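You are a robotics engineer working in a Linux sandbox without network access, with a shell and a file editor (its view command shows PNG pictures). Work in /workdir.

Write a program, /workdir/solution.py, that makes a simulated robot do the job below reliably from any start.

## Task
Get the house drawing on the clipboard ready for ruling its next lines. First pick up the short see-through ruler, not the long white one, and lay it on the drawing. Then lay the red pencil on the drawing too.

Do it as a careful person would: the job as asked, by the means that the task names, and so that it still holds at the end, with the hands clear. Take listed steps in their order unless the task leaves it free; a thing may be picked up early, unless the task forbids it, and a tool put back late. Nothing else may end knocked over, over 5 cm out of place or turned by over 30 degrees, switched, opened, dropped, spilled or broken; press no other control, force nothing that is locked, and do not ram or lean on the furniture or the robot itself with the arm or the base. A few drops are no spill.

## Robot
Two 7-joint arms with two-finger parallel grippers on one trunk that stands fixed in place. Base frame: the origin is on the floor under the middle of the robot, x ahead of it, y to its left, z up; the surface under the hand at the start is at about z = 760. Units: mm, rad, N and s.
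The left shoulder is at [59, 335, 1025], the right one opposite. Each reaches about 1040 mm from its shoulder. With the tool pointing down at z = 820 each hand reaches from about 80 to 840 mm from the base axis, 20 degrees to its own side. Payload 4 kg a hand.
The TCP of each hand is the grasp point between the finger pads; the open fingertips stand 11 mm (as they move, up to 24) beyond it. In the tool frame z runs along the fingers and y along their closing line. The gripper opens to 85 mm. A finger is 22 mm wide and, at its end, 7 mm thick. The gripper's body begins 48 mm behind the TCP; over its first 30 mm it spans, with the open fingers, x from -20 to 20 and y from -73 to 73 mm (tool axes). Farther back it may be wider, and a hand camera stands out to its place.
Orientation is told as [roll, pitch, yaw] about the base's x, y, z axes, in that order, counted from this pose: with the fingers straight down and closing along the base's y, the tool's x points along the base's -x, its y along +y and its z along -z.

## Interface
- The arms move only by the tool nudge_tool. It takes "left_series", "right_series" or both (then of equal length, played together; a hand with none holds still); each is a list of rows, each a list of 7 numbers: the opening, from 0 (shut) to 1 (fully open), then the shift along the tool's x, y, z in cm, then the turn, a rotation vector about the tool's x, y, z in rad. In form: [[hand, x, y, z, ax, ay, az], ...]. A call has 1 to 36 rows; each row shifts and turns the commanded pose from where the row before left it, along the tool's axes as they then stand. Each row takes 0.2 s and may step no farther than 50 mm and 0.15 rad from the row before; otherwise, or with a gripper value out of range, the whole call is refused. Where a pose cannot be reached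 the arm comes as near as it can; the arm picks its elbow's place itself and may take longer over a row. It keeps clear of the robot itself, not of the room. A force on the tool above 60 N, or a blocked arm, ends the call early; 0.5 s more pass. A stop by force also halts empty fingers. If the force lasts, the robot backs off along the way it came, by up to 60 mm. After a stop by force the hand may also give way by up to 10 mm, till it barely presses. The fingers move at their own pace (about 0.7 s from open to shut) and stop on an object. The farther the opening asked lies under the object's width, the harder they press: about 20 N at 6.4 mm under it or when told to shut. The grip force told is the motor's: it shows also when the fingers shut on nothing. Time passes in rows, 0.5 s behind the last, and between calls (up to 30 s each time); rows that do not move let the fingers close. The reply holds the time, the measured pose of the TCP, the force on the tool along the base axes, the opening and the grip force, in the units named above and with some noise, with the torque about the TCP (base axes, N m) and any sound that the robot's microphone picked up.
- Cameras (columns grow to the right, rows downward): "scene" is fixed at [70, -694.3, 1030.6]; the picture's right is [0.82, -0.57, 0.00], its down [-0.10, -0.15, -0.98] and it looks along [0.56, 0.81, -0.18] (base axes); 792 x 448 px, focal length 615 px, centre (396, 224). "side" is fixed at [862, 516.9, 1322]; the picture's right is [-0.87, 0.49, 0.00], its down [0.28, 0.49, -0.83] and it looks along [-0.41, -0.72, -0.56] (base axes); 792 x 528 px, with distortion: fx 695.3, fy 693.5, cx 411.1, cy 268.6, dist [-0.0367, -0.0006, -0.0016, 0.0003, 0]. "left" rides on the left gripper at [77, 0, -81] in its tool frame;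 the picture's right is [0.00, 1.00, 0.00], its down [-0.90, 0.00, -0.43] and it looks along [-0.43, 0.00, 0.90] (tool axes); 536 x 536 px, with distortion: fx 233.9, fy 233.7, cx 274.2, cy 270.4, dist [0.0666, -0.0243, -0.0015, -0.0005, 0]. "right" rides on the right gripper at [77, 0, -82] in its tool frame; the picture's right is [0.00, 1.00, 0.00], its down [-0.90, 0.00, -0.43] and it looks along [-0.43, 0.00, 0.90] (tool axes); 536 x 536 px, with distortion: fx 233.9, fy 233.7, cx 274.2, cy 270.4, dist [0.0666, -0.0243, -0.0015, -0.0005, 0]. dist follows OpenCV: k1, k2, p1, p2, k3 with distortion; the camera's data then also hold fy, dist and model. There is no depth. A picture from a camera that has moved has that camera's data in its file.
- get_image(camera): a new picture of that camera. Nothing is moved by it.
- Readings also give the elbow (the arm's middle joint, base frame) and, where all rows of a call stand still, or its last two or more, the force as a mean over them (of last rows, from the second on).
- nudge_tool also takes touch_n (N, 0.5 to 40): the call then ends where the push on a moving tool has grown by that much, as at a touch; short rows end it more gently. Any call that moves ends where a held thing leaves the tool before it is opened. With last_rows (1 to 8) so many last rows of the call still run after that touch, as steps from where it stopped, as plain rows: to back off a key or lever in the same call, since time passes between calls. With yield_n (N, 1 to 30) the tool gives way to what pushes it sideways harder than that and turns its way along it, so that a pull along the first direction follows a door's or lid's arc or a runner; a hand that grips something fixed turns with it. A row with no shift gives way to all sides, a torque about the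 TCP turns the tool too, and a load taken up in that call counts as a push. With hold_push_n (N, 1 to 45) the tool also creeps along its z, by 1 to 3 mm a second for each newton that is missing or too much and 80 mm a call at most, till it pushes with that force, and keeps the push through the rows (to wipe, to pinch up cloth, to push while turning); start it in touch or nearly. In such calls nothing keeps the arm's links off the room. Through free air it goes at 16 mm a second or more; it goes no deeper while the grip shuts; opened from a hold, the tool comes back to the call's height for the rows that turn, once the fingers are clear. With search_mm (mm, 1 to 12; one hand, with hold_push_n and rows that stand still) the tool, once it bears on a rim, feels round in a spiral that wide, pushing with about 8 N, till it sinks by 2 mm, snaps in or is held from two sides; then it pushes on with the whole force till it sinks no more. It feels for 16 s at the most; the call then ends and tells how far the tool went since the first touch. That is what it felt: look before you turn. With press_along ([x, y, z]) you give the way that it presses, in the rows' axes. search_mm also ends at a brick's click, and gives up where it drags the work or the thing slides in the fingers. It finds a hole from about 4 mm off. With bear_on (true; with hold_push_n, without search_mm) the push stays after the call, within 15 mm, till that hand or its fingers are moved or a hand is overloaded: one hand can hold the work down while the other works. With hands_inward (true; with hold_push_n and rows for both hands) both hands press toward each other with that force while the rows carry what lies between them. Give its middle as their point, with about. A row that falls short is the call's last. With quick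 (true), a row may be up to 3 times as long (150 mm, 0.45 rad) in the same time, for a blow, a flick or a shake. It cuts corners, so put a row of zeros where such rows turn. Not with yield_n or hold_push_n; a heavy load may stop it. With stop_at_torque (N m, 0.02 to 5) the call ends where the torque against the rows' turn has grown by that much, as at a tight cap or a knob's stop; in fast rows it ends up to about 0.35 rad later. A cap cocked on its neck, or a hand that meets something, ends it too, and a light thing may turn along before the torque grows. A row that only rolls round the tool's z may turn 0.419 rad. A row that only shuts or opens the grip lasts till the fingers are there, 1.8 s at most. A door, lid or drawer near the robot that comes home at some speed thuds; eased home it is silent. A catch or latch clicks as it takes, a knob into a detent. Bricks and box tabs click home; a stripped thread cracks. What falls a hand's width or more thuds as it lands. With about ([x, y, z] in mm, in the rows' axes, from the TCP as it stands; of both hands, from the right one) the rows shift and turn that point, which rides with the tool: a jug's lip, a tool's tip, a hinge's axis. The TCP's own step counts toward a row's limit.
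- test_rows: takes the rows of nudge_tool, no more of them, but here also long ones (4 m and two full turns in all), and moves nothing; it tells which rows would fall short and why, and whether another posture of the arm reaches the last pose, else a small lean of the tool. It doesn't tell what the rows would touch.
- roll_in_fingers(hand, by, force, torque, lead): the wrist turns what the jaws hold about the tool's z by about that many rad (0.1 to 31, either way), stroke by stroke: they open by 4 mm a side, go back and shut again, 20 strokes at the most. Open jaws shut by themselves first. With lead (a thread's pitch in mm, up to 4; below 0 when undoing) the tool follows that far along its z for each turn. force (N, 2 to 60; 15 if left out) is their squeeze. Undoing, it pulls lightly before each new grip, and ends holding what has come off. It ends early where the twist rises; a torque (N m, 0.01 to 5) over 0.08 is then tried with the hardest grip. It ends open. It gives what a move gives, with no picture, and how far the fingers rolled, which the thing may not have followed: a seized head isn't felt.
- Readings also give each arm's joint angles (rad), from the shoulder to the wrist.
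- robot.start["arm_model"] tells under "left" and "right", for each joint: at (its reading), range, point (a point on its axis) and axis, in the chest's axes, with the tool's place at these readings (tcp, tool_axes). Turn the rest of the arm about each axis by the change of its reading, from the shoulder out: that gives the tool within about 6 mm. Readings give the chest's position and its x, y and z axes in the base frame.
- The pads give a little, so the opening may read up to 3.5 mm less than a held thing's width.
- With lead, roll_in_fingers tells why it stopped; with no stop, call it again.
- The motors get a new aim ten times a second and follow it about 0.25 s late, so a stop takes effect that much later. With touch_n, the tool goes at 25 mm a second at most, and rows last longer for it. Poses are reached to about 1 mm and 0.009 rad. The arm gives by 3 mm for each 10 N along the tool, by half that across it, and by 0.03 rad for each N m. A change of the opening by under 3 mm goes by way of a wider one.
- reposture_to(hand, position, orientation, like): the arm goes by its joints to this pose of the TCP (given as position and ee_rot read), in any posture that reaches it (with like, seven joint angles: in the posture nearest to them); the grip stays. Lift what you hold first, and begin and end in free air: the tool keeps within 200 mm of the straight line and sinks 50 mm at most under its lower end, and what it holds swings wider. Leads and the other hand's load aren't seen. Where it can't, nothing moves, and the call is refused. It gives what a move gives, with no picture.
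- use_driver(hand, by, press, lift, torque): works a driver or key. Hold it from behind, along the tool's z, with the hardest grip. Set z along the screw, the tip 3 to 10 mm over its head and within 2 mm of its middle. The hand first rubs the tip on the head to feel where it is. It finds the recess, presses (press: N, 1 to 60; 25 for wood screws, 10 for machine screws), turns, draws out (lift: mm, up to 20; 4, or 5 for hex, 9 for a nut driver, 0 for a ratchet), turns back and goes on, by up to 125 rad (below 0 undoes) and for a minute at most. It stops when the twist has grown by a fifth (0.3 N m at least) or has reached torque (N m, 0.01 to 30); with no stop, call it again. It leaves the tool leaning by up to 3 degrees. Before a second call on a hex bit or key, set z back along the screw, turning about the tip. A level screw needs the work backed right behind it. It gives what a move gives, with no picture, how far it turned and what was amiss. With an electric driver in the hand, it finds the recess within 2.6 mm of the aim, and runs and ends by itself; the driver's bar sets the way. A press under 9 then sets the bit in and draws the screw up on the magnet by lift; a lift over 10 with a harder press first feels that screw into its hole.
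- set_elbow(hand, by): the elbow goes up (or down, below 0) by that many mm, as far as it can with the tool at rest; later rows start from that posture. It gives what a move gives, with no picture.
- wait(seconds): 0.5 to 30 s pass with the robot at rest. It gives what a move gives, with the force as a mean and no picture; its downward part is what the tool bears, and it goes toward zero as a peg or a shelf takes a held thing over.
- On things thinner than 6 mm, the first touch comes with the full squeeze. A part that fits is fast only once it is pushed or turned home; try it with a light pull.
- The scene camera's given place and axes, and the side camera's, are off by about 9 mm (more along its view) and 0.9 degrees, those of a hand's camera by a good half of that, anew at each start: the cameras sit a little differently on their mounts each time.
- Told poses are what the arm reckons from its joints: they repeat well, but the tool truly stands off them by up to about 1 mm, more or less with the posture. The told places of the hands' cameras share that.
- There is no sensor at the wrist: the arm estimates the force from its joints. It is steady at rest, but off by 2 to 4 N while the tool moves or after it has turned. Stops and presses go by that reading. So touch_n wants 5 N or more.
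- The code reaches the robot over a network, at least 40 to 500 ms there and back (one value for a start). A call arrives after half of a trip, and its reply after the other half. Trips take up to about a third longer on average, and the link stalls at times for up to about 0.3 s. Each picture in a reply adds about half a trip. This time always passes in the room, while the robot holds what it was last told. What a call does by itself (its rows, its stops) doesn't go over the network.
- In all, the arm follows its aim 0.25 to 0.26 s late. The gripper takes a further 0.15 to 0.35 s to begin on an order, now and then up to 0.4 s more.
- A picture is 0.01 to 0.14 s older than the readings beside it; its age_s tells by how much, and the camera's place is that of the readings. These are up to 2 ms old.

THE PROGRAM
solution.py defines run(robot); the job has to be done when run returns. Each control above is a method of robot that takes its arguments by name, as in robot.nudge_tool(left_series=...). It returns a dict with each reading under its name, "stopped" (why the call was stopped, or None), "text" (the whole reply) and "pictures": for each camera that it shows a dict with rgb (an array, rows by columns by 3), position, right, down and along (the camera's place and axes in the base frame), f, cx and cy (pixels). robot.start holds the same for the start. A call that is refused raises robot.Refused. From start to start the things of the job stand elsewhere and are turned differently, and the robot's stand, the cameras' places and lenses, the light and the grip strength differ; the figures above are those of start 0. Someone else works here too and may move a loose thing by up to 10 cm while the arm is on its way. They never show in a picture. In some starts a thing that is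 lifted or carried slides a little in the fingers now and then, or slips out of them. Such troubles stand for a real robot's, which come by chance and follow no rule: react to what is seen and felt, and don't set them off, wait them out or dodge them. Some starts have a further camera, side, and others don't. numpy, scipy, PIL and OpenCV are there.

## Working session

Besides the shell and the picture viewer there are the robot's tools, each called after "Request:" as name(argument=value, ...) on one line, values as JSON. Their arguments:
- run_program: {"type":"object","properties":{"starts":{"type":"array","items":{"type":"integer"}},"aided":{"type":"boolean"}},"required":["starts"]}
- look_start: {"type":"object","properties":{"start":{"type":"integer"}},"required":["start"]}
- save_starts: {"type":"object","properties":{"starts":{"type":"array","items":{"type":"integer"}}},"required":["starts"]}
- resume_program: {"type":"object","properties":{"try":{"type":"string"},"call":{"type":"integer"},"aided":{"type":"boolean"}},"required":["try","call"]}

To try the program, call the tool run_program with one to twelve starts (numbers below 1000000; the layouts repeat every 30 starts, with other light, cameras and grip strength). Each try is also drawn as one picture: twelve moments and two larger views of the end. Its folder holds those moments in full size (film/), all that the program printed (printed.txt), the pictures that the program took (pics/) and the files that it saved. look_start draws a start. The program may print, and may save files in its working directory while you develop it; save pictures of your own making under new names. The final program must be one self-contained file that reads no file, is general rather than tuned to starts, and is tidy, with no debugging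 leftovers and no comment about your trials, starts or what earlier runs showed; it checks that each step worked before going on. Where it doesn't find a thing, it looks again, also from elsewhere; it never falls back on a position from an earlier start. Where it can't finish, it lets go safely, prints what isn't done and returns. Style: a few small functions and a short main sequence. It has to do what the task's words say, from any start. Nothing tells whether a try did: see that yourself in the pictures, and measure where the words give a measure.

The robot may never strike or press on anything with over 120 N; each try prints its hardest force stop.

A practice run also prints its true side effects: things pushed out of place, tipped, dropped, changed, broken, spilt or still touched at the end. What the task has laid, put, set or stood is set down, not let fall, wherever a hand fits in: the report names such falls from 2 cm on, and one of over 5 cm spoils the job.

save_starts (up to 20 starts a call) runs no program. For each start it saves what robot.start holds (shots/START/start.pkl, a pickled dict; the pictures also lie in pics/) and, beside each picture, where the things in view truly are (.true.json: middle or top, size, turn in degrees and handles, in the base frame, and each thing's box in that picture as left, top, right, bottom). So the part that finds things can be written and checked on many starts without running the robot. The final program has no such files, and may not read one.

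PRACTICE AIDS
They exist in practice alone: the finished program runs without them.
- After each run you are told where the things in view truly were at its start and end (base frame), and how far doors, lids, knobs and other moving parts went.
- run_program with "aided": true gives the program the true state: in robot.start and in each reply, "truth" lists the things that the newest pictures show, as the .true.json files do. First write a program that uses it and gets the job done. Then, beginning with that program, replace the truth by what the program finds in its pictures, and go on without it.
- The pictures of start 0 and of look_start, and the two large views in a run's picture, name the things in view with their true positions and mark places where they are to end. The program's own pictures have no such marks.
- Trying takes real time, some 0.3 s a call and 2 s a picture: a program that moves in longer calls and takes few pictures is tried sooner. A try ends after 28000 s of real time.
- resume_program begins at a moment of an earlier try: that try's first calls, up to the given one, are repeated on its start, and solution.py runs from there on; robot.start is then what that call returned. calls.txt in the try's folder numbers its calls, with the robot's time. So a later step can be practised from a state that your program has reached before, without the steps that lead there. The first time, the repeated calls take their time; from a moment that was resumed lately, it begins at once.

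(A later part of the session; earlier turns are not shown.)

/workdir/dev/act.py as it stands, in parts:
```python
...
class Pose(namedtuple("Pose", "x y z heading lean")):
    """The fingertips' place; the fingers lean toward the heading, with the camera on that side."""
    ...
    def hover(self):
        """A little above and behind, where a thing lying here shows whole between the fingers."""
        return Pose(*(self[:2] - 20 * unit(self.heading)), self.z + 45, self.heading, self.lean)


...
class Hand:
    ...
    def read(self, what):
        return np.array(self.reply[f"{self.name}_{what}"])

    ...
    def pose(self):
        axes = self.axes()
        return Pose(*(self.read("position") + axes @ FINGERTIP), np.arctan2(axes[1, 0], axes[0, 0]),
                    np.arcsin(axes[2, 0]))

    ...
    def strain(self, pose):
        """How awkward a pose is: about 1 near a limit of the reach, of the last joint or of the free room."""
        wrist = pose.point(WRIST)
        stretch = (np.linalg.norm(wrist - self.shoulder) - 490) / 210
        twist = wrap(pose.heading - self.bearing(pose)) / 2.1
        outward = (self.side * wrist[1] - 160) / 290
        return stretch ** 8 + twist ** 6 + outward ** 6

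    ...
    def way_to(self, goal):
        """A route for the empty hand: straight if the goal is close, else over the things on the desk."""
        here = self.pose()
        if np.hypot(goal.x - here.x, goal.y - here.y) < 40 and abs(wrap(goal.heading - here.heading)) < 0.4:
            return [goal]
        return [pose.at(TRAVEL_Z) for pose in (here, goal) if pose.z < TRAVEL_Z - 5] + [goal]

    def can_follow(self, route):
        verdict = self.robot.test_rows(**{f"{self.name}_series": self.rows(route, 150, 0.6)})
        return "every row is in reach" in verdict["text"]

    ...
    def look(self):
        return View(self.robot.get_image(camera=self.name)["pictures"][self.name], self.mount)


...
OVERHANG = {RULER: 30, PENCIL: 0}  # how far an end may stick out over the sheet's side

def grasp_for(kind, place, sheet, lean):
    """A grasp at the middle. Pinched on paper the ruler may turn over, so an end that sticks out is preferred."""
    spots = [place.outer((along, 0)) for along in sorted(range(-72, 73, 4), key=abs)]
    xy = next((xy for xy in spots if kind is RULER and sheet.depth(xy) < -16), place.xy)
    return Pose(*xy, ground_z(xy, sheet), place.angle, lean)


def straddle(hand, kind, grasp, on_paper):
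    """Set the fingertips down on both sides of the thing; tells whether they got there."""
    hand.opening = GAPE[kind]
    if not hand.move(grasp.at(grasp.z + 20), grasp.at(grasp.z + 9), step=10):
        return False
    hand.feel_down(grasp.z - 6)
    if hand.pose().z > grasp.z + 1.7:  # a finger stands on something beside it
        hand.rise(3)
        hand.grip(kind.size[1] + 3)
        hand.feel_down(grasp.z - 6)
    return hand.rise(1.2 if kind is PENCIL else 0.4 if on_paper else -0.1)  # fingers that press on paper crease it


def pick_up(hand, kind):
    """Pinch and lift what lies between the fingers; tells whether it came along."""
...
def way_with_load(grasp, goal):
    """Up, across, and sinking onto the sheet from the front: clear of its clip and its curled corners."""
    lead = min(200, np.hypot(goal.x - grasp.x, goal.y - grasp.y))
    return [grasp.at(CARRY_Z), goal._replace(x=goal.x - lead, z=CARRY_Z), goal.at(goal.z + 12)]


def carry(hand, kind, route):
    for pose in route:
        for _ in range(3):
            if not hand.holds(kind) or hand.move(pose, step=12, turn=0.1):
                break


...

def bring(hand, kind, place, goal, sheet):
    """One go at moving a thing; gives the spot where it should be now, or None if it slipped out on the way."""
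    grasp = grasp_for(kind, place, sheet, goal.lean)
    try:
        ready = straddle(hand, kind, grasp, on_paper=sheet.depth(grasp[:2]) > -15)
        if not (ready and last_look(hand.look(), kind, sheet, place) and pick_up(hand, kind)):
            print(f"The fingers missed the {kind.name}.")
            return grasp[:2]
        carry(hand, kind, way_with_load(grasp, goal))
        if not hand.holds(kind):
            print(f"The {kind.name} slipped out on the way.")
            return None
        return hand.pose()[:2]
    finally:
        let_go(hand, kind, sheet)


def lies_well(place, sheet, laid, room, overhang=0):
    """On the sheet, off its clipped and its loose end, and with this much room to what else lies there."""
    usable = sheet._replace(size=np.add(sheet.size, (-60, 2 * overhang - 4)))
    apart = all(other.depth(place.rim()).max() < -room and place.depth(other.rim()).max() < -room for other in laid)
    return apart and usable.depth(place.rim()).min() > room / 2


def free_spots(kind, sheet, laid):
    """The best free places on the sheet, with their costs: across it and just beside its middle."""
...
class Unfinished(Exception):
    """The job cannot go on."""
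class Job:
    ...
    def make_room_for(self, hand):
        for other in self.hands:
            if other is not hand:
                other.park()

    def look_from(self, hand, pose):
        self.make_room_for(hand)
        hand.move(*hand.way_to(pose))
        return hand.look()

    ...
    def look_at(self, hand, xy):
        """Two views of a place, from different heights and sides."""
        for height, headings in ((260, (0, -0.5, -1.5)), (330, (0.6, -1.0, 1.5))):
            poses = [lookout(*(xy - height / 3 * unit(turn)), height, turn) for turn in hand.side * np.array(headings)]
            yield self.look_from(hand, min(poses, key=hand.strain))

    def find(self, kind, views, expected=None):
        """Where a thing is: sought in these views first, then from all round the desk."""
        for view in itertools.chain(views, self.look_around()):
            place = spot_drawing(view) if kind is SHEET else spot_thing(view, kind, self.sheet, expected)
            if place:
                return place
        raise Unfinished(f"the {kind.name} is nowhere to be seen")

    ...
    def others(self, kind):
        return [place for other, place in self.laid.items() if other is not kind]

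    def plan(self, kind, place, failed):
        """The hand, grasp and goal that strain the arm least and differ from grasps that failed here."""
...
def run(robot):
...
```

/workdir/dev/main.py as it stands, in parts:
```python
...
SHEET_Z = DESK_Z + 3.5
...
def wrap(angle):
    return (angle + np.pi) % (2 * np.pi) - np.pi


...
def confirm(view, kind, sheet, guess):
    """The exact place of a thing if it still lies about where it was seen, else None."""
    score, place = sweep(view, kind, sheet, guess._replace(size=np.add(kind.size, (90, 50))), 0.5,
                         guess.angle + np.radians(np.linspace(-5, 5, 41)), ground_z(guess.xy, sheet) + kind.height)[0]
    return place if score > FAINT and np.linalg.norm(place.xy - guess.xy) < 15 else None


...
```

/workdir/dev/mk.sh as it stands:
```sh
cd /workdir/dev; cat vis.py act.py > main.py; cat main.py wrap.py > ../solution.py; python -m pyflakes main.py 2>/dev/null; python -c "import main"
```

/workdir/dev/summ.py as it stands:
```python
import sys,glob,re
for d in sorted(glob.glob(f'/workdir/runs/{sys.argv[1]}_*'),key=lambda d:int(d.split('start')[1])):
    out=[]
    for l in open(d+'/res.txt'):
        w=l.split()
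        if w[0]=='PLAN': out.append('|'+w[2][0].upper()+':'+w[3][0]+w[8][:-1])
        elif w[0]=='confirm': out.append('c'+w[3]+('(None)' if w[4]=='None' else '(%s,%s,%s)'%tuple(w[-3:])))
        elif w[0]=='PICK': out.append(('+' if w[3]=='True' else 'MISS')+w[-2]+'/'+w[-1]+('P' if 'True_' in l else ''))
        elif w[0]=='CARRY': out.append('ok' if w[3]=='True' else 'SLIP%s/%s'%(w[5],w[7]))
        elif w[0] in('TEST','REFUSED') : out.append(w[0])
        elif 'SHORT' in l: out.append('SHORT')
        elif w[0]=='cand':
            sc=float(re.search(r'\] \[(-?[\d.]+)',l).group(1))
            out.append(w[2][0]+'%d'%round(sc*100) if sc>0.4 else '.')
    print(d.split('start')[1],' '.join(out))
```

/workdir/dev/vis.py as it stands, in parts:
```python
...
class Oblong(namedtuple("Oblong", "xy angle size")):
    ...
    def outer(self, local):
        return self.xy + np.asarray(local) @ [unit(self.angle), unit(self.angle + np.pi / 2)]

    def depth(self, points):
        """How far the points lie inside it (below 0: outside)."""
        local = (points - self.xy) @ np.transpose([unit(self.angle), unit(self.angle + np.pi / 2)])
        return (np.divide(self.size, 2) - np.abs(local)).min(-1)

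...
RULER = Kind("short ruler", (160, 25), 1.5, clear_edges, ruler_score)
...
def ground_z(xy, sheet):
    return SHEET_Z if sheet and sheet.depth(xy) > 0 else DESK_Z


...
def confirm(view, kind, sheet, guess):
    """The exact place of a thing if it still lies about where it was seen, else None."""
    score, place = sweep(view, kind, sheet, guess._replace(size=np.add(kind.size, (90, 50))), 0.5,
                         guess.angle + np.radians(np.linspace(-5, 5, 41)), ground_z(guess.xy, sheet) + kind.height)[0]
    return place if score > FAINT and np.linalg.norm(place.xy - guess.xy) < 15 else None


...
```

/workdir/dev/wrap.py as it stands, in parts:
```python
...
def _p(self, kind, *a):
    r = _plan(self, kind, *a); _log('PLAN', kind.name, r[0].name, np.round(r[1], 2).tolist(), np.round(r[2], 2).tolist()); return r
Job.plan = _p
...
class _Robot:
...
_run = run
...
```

```bash
cd /workdir/dev && python - <<'E'
v=open('vis.py').read()
v=v.replace("np.linalg.norm(place.xy - guess.xy) < 15 else None","np.linalg.norm(place.xy - guess.xy) < 18 else None")
open('vis.py','w').write(v)
s=open('act.py').read()
old=s[s.index('def grasp_for('):s.index('def straddle(')]
new='''def grip_spots(kind, place, sheet):
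    """Where along a thing to take it, best first: pinched on paper the ruler may turn over, so rather beside it."""
    beside_sheet = [along for along in sorted(range(-72, 73, 4), key=abs) if sheet.depth(place.outer((along, 0))) < -16]
    return [beside_sheet[0], 0] if kind is RULER and any(beside_sheet[:1]) else [0]


def grasp_at(place, along, lean, sheet):
    xy = place.outer((along, 0))
    return Pose(*xy, ground_z(xy, sheet), place.angle, lean)


'''
s=s.replace(old,new)
old=s[s.index('def bring('):s.index('        carry(hand, kind, way_with_load(grasp, goal))')]
new='''def bring(hand, kind, grasp, goal, sheet, still_there):
    """One go at moving a thing; gives the spot where it should be now, or None if it slipped out on the way."""
    try:
        if not (straddle(hand, kind, grasp, on_paper=sheet.depth(grasp[:2]) > -15) and still_there()):
            print(f"The {kind.name} does not lie right between the fingers.")
            return grasp[:2]
        if not pick_up(hand, kind):
            print(f"The fingers missed the {kind.name}.")
            return grasp[:2]
'''
s=s.replace(old,new)
open('act.py','w').write(s)
E
grep -n "def plan" -A48 act.py
```

```text
315:    def plan(self, kind, place, failed):
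316-        """The hand, grasp and goal that strain the arm least and differ from grasps that failed here."""
317-        spots, options = list(free_spots(kind, self.sheet, self.others(kind))), []
318-        for hand, flip, lean in itertools.product(self.hands, (0, np.pi), (0.28, 0.38, 0.48, 0.6)):
319-            grasp = grasp_for(kind, place._replace(angle=place.angle + flip), self.sheet, lean)
320-            held_at = ((grasp[:2] - place.xy) @ unit(grasp.heading), 0)
321-            cost = hand.strain(grasp) + 8 * (lean - 0.48) ** 2
322-            cost += sum(0.3 + 0.3 * (lean == old.lean) for old in failed if np.cos(old.heading - grasp.heading) > 0)
323-            goals = [(extra, Pose(*spot.outer(held_at), SHEET_Z, spot.angle, lean)) for extra, spot in spots]
324-            rated = [(cost + extra + hand.strain(goal) + 0.1 * abs(wrap(goal.heading - grasp.heading)),
325-                      hand, grasp, goal) for extra, goal in goals]
326-            options += sorted(rated, key=itemgetter(0))[:2]
327-        for _, hand, grasp, goal in sorted(options, key=itemgetter(0)):
328-            self.make_room_for(hand)
329-            if hand.can_follow([*hand.way_to(grasp.hover()), grasp, *way_with_load(grasp, goal), goal]):
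330-                return hand, grasp, goal
331-        raise Unfinished(f"no hand can bring the {kind.name} to the drawing")
332-
333-    def lay(self, kind, views):
334-        """Bring a thing onto the drawing, again after each miss or slip, till it is seen to lie there."""
335-        failed, before = [], self.laid.pop(kind, None)
336-        expected, slack = (before.xy, 10) if before else (None, 0)
337-        for _ in range(25):
338-            place = self.find(kind, views, expected)
339-            if lies_well(place, self.sheet, self.others(kind), 6 - slack, OVERHANG[kind]):
340-                self.laid[kind] = place
341-                return
342-            failed = [old for old in failed if place.depth(old[:2]) > -5]
343-            hand, grasp, goal = self.plan(kind, place, failed)
344-            failed.append(grasp)
345-            close_up = self.look_from(hand, grasp.hover())
346-            place = confirm(close_up, kind, self.sheet, place._replace(angle=grasp.heading))
347-            if not place:  # it has been moved, or does not show from here
348-                views, expected = itertools.chain([close_up], self.look_at(hand, grasp[:2])), None
349-                continue
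350-            expected = bring(hand, kind, place, goal, self.sheet)
351-            views = self.look_at(hand, hand.pose()[:2])
352-        raise Unfinished(f"the {kind.name} could not be held all the way")
353-
354-
355-def run(robot):
356-    job = Job(robot)
357-    try:
358-        views = job.calibrate()
359-        job.sheet = job.find(SHEET, views)
360-        for kind in (RULER, PENCIL):
361-            job.lay(kind, views)
362-            for done in list(job.laid):
363-                job.lay(done, job.survey())
```

```bash
cd /workdir/dev && python - <<'E'
s=open('act.py').read()
old=s[s.index('def grip_spots('):s.index('def grasp_at(')]
new='''def grip_spots(kind, place, sheet):
    """Where along a thing to take it, with costs. Pinched on paper the ruler may turn over, so a free end is better."""
    free = [along for along in range(-72, 73, 4) if kind is RULER and sheet.depth(place.outer((along, 0))) < -16]
    best = min(free, key=abs, default=0)
    return [(0, best), (100, 0)] if best else [(0, 0)]


'''
s=s.replace(old,new)
old=s[s.index('def bring('):s.index('        if not pick_up(hand, kind):')]
new='''def bring(hand, kind, grasp, goal, sheet, check=None):
    """One go at moving a thing; gives the spot where it should be now, or None if it slipped out on the way.

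    With check, the fingers shut only if a last look still shows the thing at that place.
    """
    try:
        down = straddle(hand, kind, grasp, on_paper=sheet.depth(grasp[:2]) > -15)
        if not down or check and not confirm(hand.look(), kind, sheet, check):
            print(f"The {kind.name} does not lie right between the fingers.")
            return grasp[:2]
'''
s=s.replace(old,new)
old=s[s.index('    def plan('):s.index('def run(')]
new='''    def plan(self, kind, place, failed):
        """The hand, grip spot, grasp and goal that strain the arm least and differ from grasps that failed here."""
        spots, options = free_spots(kind, self.sheet, self.others(kind)), []
        both_ways = (place, place._replace(angle=place.angle + np.pi))
        for hand, lie, lean in itertools.product(self.hands, both_ways, (0.28, 0.38, 0.48, 0.6)):
            for cost, along in grip_spots(kind, lie, self.sheet):
                grasp = grasp_at(lie, along, lean, self.sheet)
                cost += hand.strain(grasp) + 8 * (lean - 0.48) ** 2
                cost += sum(0.3 + 0.3 * (lean == old.lean) for old in failed if np.cos(old.heading - lie.angle) > 0)
                goals = [(extra, Pose(*spot.outer((along, 0)), SHEET_Z, spot.angle, lean)) for extra, spot in spots]
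                rated = [(cost + extra + hand.strain(goal) + 0.1 * abs(wrap(goal.heading - grasp.heading)),
                          hand, along, grasp, goal) for extra, goal in goals]
                options += sorted(rated, key=itemgetter(0))[:2]
        for _, hand, along, grasp, goal in sorted(options, key=itemgetter(0)):
            self.make_room_for(hand)
            if hand.can_follow([*hand.way_to(grasp.hover()), grasp, *way_with_load(grasp, goal), goal]):
                return hand, along, grasp, goal
        raise Unfinished(f"no hand can bring the {kind.name} to the drawing")

    def lay(self, kind, views):
        """Bring a thing onto the drawing, again after each miss or slip, till it is seen to lie there."""
        failed, before = [], self.laid.pop(kind, None)
        expected, slack = (before.xy, 10) if before else (None, 0)
        for _ in range(25):
            place = self.find(kind, views, expected)
            if lies_well(place, self.sheet, self.others(kind), 6 - slack, OVERHANG[kind]):
                self.laid[kind] = place
                return
            failed = [old for old in failed if place.depth(old[:2]) > -5]
            hand, along, grasp, goal = self.plan(kind, place, failed)
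            failed.append(grasp)
            close_up = self.look_from(hand, grasp.hover())
            place = confirm(close_up, kind, self.sheet, place._replace(angle=grasp.heading))
            if not place:  # it has been moved, or does not show from here
                views, expected = itertools.chain([close_up], self.look_at(hand, grasp[:2])), None
                continue
            grasp = grasp_at(place, along, grasp.lean, self.sheet)
            check = place if len(failed) < 3 else None  # the lowered hand may hide too much of it
            expected = bring(hand, kind, grasp, goal, self.sheet, check)
            views = self.look_at(hand, hand.pose()[:2])
        raise Unfinished(f"the {kind.name} could not be held all the way")


'''
s=s.replace(old,new)
open('act.py','w').write(s)
w=open('wrap.py').read()
w=w.replace("np.round(r[1], 2).tolist(), np.round(r[2], 2).tolist()","np.round(r[2], 2).tolist(), np.round(r[3], 2).tolist(), r[1]")
open('wrap.py','w').write(w)
E
sh mk.sh; awk 'length>120' main.py; cat ../runs/027_start23/calls.txt | sed -n 28,34p
```

```text
28 69.1 s nudge_tool
29 70.7 s nudge_tool
30 72.2 s nudge_tool
31 73.8 s nudge_tool
32 74.1 s get_image
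33 75.8 s test_rows
34 76.0 s test_rows
```

Request:
run_program(starts=[23,13,10], aided=true)

```text
start 23: the program ran to its end; ended at 137 s after 61 calls; force stops 0; side effects: none; picture: runs/028_start23/film.png
truly, at the start (base frame, mm): short ruler middle [543.0, 286.0, 761.0], turned -92.0 degrees; house drawing middle [810.0, 0.0, 764.0], its own corners [[705.0, 148.0, 763.0], [705.0, -147.0, 776.0], [915.0, -148.0, 765.0], [915.0, 148.0, 763.0]], 100% lying open; two B pencil middle [431.0, -10.0, 764.0], turned -61.0 degrees; lamp head middle [750.0, 614.0, 1061.0], turned to 0.0 degrees (shut -25.0, open 20.0)
truly, at the end (base frame, mm): short ruler middle [811.0, 21.0, 764.0], turned 179.0 degrees; house drawing middle [810.0, 0.0, 764.0], its own corners [[705.0, 149.0, 763.0], [705.0, -147.0, 775.0], [915.0, -148.0, 765.0], [915.0, 149.0, 763.0]], 100% lying open; two B pencil middle [804.0, -30.0, 767.0], turned -179.0 degrees; eraser middle [720.0, -440.0, 766.0], turned -20.0 degrees; hard pencil middle [750.0, -500.0, 764.0], turned -8.0 degrees; lamp head middle [750.0, 614.0, 1061.0], turned to 0.0 degrees (shut -25.0, open 20.0)
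truly, parts that move: lamp head turns from -25 (shut) to 20 (open) degrees: 0 at the start, 0 to 0 on the way, 0 at the end; wire clip turns from -1 (shut) to 75 (open) degrees: 0.4 at the start, 0.4 to 0.4 on the way, 0.4 at the end; lamp switch turns from -10 (shut) to 10 (open) degrees: 10 at the start, 10 to 10 on the way, 10 at the end; ink pad lid turns from 0 (shut) to 172 (open) degrees: 172 at the start, 172 to 172 on the way, 172 at the end
The short ruler and the red pencil lie on the drawing.

start 13: the program ran to its end; ended at 142 s after 76 calls; force stops 0; side effects: none; picture: runs/028_start13/film.png
truly, at the start (base frame, mm): short ruler middle [570.0, 313.0, 761.0], turned -153.0 degrees; house drawing middle [760.0, 50.0, 764.0], its own corners [[655.0, 198.0, 763.0], [655.0, -97.0, 776.0], [865.0, -99.0, 765.0], [865.0, 198.0, 763.0]], 100% lying open; two B pencil middle [542.0, -3.0, 764.0], turned 40.0 degrees; scrap paper sheet middle [785.0, -206.0, 760.0], its own corners [[637.0, -99.0, 760.0], [635.0, -309.0, 760.0], [932.0, -312.0, 760.0], [934.0, -102.0, 760.0]], 100% lying open; clipboard middle [764.0, 73.0, 764.0], turned -90.0 degrees; eraser middle [670.0, -390.0, 766.0], turned -20.0 degrees; pencil pot middle [807.0, 357.0, 810.0], turned -90.0 degrees; wire clip middle [765.0, 188.0, 766.0], turned to 0.4 degrees (shut -1.0, open 75.0); lamp switch middle [668.0, 657.0, 793.0], turned to 10.0 degrees (shut -10.0, open 10.0)
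truly, at the end (base frame, mm): short ruler middle [760.0, 71.0, 764.0], turned -180.0 degrees; house drawing middle [760.0, 50.0, 764.0], its own corners [[655.0, 198.0, 763.0], [655.0, -97.0, 775.0], [865.0, -99.0, 765.0], [865.0, 198.0, 763.0]], 100% lying open; two B pencil middle [764.0, 22.0, 767.0], turned 0.0 degrees; eraser middle [670.0, -390.0, 766.0], turned -20.0 degrees; hard pencil middle [700.0, -450.0, 764.0], turned -8.0 degrees; soft pencil middle [695.0, -485.0, 764.0], turned 3.0 degrees; wire clip middle [765.0, 188.0, 766.0], turned to 0.4 degrees (shut -1.0, open 75.0); pencil pot middle [807.0, 357.0, 810.0], turned -90.0 degrees
truly, parts that move: wire clip turns from -1 (shut) to 75 (open) degrees: 0.4 at the start, 0.4 to 0.4 on the way, 0.4 at the end; lamp switch turns from -10 (shut) to 10 (open) degrees: 10 at the start, 10 to 10 on the way, 10 at the end
The short ruler does not lie right between the fingers.
The short ruler and the red pencil lie on the drawing.

start 10: the program ran to its end; ended at 215 s after 96 calls; force stops 0; side effects: none; picture: runs/028_start10/film.png
truly, at the start (base frame, mm): short ruler middle [507.0, 81.0, 761.0], turned 155.0 degrees; house drawing middle [760.0, 50.0, 764.0], its own corners [[655.0, 198.0, 763.0], [655.0, -97.0, 776.0], [865.0, -98.0, 765.0], [865.0, 198.0, 763.0]], 100% lying open; two B pencil middle [445.0, -318.0, 764.0], turned 129.0 degrees; eraser middle [670.0, -390.0, 766.0], turned -20.0 degrees; hard pencil middle [700.0, -450.0, 764.0], turned -8.0 degrees; soft pencil middle [695.0, -485.0, 764.0], turned 3.0 degrees; scrap paper sheet middle [785.0, -206.0, 760.0], its own corners [[637.0, -99.0, 760.0], [635.0, -309.0, 760.0], [932.0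, -312.0, 760.0], [934.0, -102.0, 760.0]], 100% lying open; wire clip middle [765.0, 188.0, 766.0], turned to 0.4 degrees (shut -1.0, open 75.0); clipboard middle [764.0, 73.0, 764.0], turned -90.0 degrees; colour pencil middle [890.0, -385.0, 764.0], turned 1.0 degrees; colour pencil middle [900.0, -350.0, 764.0], turned -2.0 degrees; pencil pot middle [807.0, 357.0, 810.0], turned -90.0 degrees; shavings drawer middle [766.0, -615.0, 781.0], slid to 0.0 (shut 0.0, open 50.0)
truly, at the end (base frame, mm): short ruler middle [760.0, 72.0, 764.0], turned 180.0 degrees; house drawing middle [760.0, 50.0, 764.0], its own corners [[655.0, 199.0, 763.0], [655.0, -97.0, 775.0], [865.0, -98.0, 765.0], [865.0, 199.0, 763.0]], 100% lying open; two B pencil middle [758.0, 22.0, 767.0], turned 179.0 degrees; eraser middle [670.0, -390.0, 766.0], turned -20.0 degrees; hard pencil middle [700.0, -450.0, 764.0], turned -8.0 degrees; soft pencil middle [695.0, -485.0, 764.0], turned 3.0 degrees; wire clip middle [765.0, 188.0, 766.0], turned to 0.4 degrees (shut -1.0, open 75.0); pencil pot middle [807.0, 357.0, 810.0], turned -90.0 degrees; lamp head middle [700.0, 664.0, 1061.0], turned to 0.0 degrees (shut -25.0, open 20.0)
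truly, parts that move: wire clip turns from -1 (shut) to 75 (open) degrees: 0.4 at the start, 0.4 to 0.4 on the way, 0.4 at the end; shavings drawer slides from 0 (shut) to 50 (open) mm: 0 at the start, 0 to 0 on the way, 0 at the end; lamp head turns from -25 (shut) to 20 (open) degrees: 0 at the start, 0 to 0 on the way, 0 at the end
The short ruler does not lie right between the fingers.
The red pencil slipped out on the way.
The short ruler and the red pencil lie on the drawing.
```

Request:
resume_program(try="027_start23", call=31, aided=true)

```text
start 23: the program crashed; ended at 78 s after 2 calls; force stops 0; side effects: none; picture: runs/029_start23/film.png
truly, at the start (base frame, mm): short ruler middle [543.0, 286.0, 761.0], turned -92.0 degrees; house drawing middle [810.0, 0.0, 764.0], its own corners [[705.0, 148.0, 763.0], [705.0, -147.0, 776.0], [915.0, -148.0, 765.0], [915.0, 148.0, 763.0]], 100% lying open; two B pencil middle [431.0, -10.0, 764.0], turned -61.0 degrees; lamp head middle [750.0, 614.0, 1061.0], turned to 0.0 degrees (shut -25.0, open 20.0)
truly, at the end (base frame, mm): short ruler middle [884.0, 16.0, 764.0], turned 178.0 degrees; house drawing middle [810.0, 0.0, 764.0], its own corners [[705.0, 149.0, 763.0], [705.0, -147.0, 775.0], [915.0, -148.0, 765.0], [915.0, 149.0, 763.0]], 100% lying open; two B pencil middle [431.0, -10.0, 764.0], turned -61.0 degrees; eraser middle [720.0, -440.0, 766.0], turned -20.0 degrees; hard pencil middle [750.0, -500.0, 764.0], turned -8.0 degrees; lamp head middle [750.0, 614.0, 1061.0], turned to 0.0 degrees (shut -25.0, open 20.0)
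truly, parts that move: lamp head turns from -25 (shut) to 20 (open) degrees: 0 at the start, 0 to 0 on the way, 0 at the end; wire clip turns from -1 (shut) to 75 (open) degrees: 0.4 at the start, 0.4 to 0.4 on the way, 0.4 at the end; lamp switch turns from -10 (shut) to 10 (open) degrees: 10 at the start, 10 to 10 on the way, 10 at the end; ink pad lid turns from 0 (shut) to 172 (open) degrees: 172 at the start, 172 to 172 on the way, 172 at the end
Traceback (most recent call last):
  File "solution.py", line 688, in run
    _run(_Robot(robot))
    ~~~~^^^^^^^^^^^^^^^
  File "solution.py", line 621, in run
    views = job.calibrate()
  File "solution.py", line 540, in calibrate
    pictures = [hand.robot.start["pictures"][hand.name]]
                ~~~~~~~~~~~~~~~~~~~~~~~~~~~~^^^^^^^^^^^
KeyError: 'right'
```

```bash
cd /workdir/dev && python summ.py 028 && python - <<'E'
w=open('wrap.py').read()
w=w.replace("    _run(_Robot(robot))","    for c in ('left','right'):\n        if c not in robot.start['pictures']: robot.start['pictures'][c]=robot.get_image(camera=c)['pictures'][c]\n    _run(_Robot(robot))")
open('wrap.py','w').write(w)
E
sh mk.sh; grep -n "pic \|PICK\|CARRY" ../runs/028_start10/res.txt | cut -c1-150 | awk '{k=$0; sub(/^[0-9]+: +[0-9]+ /,"",k); if(k!=p)print; p=k}'
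```

```text
10 d93 r87 |R:l0.48 c0.9(-0.8,0.2,-0.5) c0.67(None) r90 |R:l0.6 c0.82(-1.0,0.0,0.2) c0.57(-0.6,0.0,0.2) +24.0/1.4 ok r98 d94 r92 . . . . p90 |P:r0.48 c0.95(-1.6,0.6,1.5) c0.84(-3.1,0.5,1.3) +8.0/20.1 SLIP326/465 p93 |P:r0.6 c0.94(-2.0,-0.8,0.5) c0.69(-4.5,-0.8,0.5) +8.0/20.0 ok p91 d93 r96 d94 p93
13 d96 . r90 |R:l0.48 c0.98(0.1,0.3,-0.2) c0.05(None) r93 |R:l0.48 c1.0(-0.9,0.8,0.0) c0.67(-0.9,0.8,0.0) +24.0/1.2 ok r96 d96 r77 p45 p89 |P:r0.6 c0.92(-3.7,0.8,0.0) c0.54(7.8,0.1,1.5) +8.0/28.0 ok p89 d94 r95 d96 p91
23 d97 . r92 |R:l0.6 c0.96(0.3,0.5,0.5) c0.69(0.8,1.0,0.5) +23.8/1.9 ok r98 d96 r100 p56 |P:r0.6 c0.96(-2.9,1.5,-0.8) c0.74(-7.4,1.1,-0.8) +8.2/36.8 ok p91 d94 r96 d94 p94
4:     4 pic ([507.0, 81.0, 761.0], 155.0, 0) ([445.0, -318.0, 764.0], 129.0, 0)
23:     20 pic ([562.0, 51.0, 761.0], 153.0, 0) ([445.0, -318.0, 764.0], 129.0, 0)
45:PICK short ruler True {} 24.0 1.4
49:CARRY short ruler True went 200 of 200 24.0 0.9
56:     47 pic ([760.0, 72.0, 764.0], 180.0, 0) ([445.0, -318.0, 764.0], 129.0, 0)
81:PICK red pencil True {} 8.0 20.1
84:CARRY red pencil False went 326 of 465 0.0 14.8
91:     70 pic ([760.0, 72.0, 764.0], 180.0, 0) ([527.0, -88.0, 764.0], 169.0, 60)
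106:PICK red pencil True {} 8.0 20.0
110:CARRY red pencil True went 255 of 256 8.0 20.0
117:     91 pic ([760.0, 72.0, 764.0], 180.0, 2) ([758.0, 22.0, 767.0], 179.0, 60)
```

Request:
resume_program(try="027_start23", call=31, aided=true)

```text
start 23: the program ran to its end; ended at 277 s after 144 calls; force stops 0; side effects: none; picture: runs/030_start23/film.png
truly, at the start (base frame, mm): short ruler middle [543.0, 286.0, 761.0], turned -92.0 degrees; house drawing middle [810.0, 0.0, 764.0], its own corners [[705.0, 148.0, 763.0], [705.0, -147.0, 776.0], [915.0, -148.0, 765.0], [915.0, 148.0, 763.0]], 100% lying open; two B pencil middle [431.0, -10.0, 764.0], turned -61.0 degrees; lamp head middle [750.0, 614.0, 1061.0], turned to 0.0 degrees (shut -25.0, open 20.0)
truly, at the end (base frame, mm): short ruler middle [811.0, 22.0, 764.0], turned 179.0 degrees; house drawing middle [808.0, -2.0, 764.0], its own corners [[708.0, 150.0, 763.0], [700.0, -146.0, 776.0], [909.0, -153.0, 766.0], [918.0, 144.0, 763.0]], 100% lying open; two B pencil middle [809.0, -28.0, 767.0], turned -1.0 degrees; eraser middle [720.0, -440.0, 766.0], turned -20.0 degrees; hard pencil middle [750.0, -500.0, 764.0], turned -8.0 degrees
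truly, parts that move: lamp head turns from -25 (shut) to 20 (open) degrees: 0 at the start, 0 to 0 on the way, 0 at the end; wire clip turns from -1 (shut) to 75 (open) degrees: 0.4 at the start, 0.4 to 0.4 on the way, 0.4 at the end; ink pad lid turns from 0 (shut) to 172 (open) degrees: 172 at the start, 172 to 172 on the way, 172 at the end
The fingers missed the short ruler.
The short ruler does not lie right between the fingers.
The short ruler and the red pencil lie on the drawing.
```

```bash
cd /workdir/dev && python summ.py 030 | sed 's/\(TEST \)\+/TESTS /g'; grep -n "pic \|PICK\|CARRY\|PLAN" ../runs/030_start23/res.txt | cut -c1-150 | awk '{k=$0; sub(/^[0-9]+: +[0-9]+ /,"",k); if(k!=p)print; p=k}'
```

```text
23 d97 . . r78 TESTS |R:l0.6 c0.72(1.2,0.7,0.0) c0.53(1.7,1.2,0.5) MISS21.8/0.0 r80 TESTS |R:l0.6 c0.57(-4.5,-0.1,-0.3) c0.34(None) r78 TESTS |R:l0.6 c0.69(1.5,0.7,-0.5) +25.4/4.5 ok r99 d94 r96 p49 p58 |P:r0.6 c0.95(None) p95 |P:l0.6 c0.89(-1.8,1.3,-0.5) c0.57(3.2,1.2,-0.5) +8.2/36.4 ok p88 d93 r98 d93 p87
4:     4 pic ([884.0, 16.0, 764.0], 178.0, 0) ([431.0, -10.0, 764.0], -61.0, 0)
31:PLAN short ruler left [882.75, 15.87, 763.5, 6.25, 0.6] [810.31, 22.1, 763.5, 6.29, 0.6] 0
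34:     30 pic ([884.0, 16.0, 764.0], 178.0, 0) ([431.0, -10.0, 764.0], -61.0, 0)
45:PICK short ruler False {} 21.8 0.0
51:     44 pic ([883.0, 8.0, 764.0], 179.0, 0) ([431.0, -10.0, 764.0], -61.0, 0)
66:PLAN short ruler left [881.97, 8.13, 763.5, 6.26, 0.6] [810.31, 22.1, 763.5, 6.29, 0.6] 0
69:     61 pic ([883.0, 8.0, 764.0], 179.0, 0) ([431.0, -10.0, 764.0], -61.0, 0)
75:     66 pic ([885.0, 9.0, 764.0], 180.0, 0) ([431.0, -10.0, 764.0], -61.0, 0)
82:     72 pic ([884.0, 8.0, 764.0], 179.0, 1) ([431.0, -10.0, 764.0], -61.0, 0)
99:PLAN short ruler left [883.51, 7.82, 763.5, 6.26, 0.6] [810.31, 22.1, 763.5, 6.29, 0.6] 0
102:     91 pic ([884.0, 8.0, 764.0], 179.0, 1) ([431.0, -10.0, 764.0], -61.0, 0)
110:PICK short ruler True {} 25.4 4.5
114:CARRY short ruler True went 73 of 74 25.4 4.1
121:     107 pic ([811.0, 22.0, 764.0], 179.0, 1) ([431.0, -10.0, 764.0], -61.0, 0)
130:PLAN red pencil right [444.08, -33.45, 760.0, 2.02, 0.6] [806.98, -30.04, 763.5, 6.26, 0.6] 0
133:     114 pic ([811.0, 22.0, 764.0], 179.0, 1) ([431.0, -10.0, 764.0], -61.0, 0)
138:PLAN red pencil left [432.55, -13.32, 760.0, 5.2, 0.6] [806.98, -30.04, 763.5, 6.26, 0.6] 0
141:     120 pic ([811.0, 22.0, 764.0], 179.0, 1) ([431.0, -10.0, 764.0], -61.0, 0)
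151:PICK red pencil True {} 8.2 36.4
155:CARRY red pencil True went 377 of 377 8.2 36.3
162:     137 pic ([811.0, 22.0, 764.0], 179.0, 0) ([809.0, -28.0, 767.0], -1.0, 0)
```

```bash
cd /workdir/dev && cp main.py main_v3.py && cp main.py ../solution.py && wc -l ../solution.py
```

```text
632 ../solution.py
```

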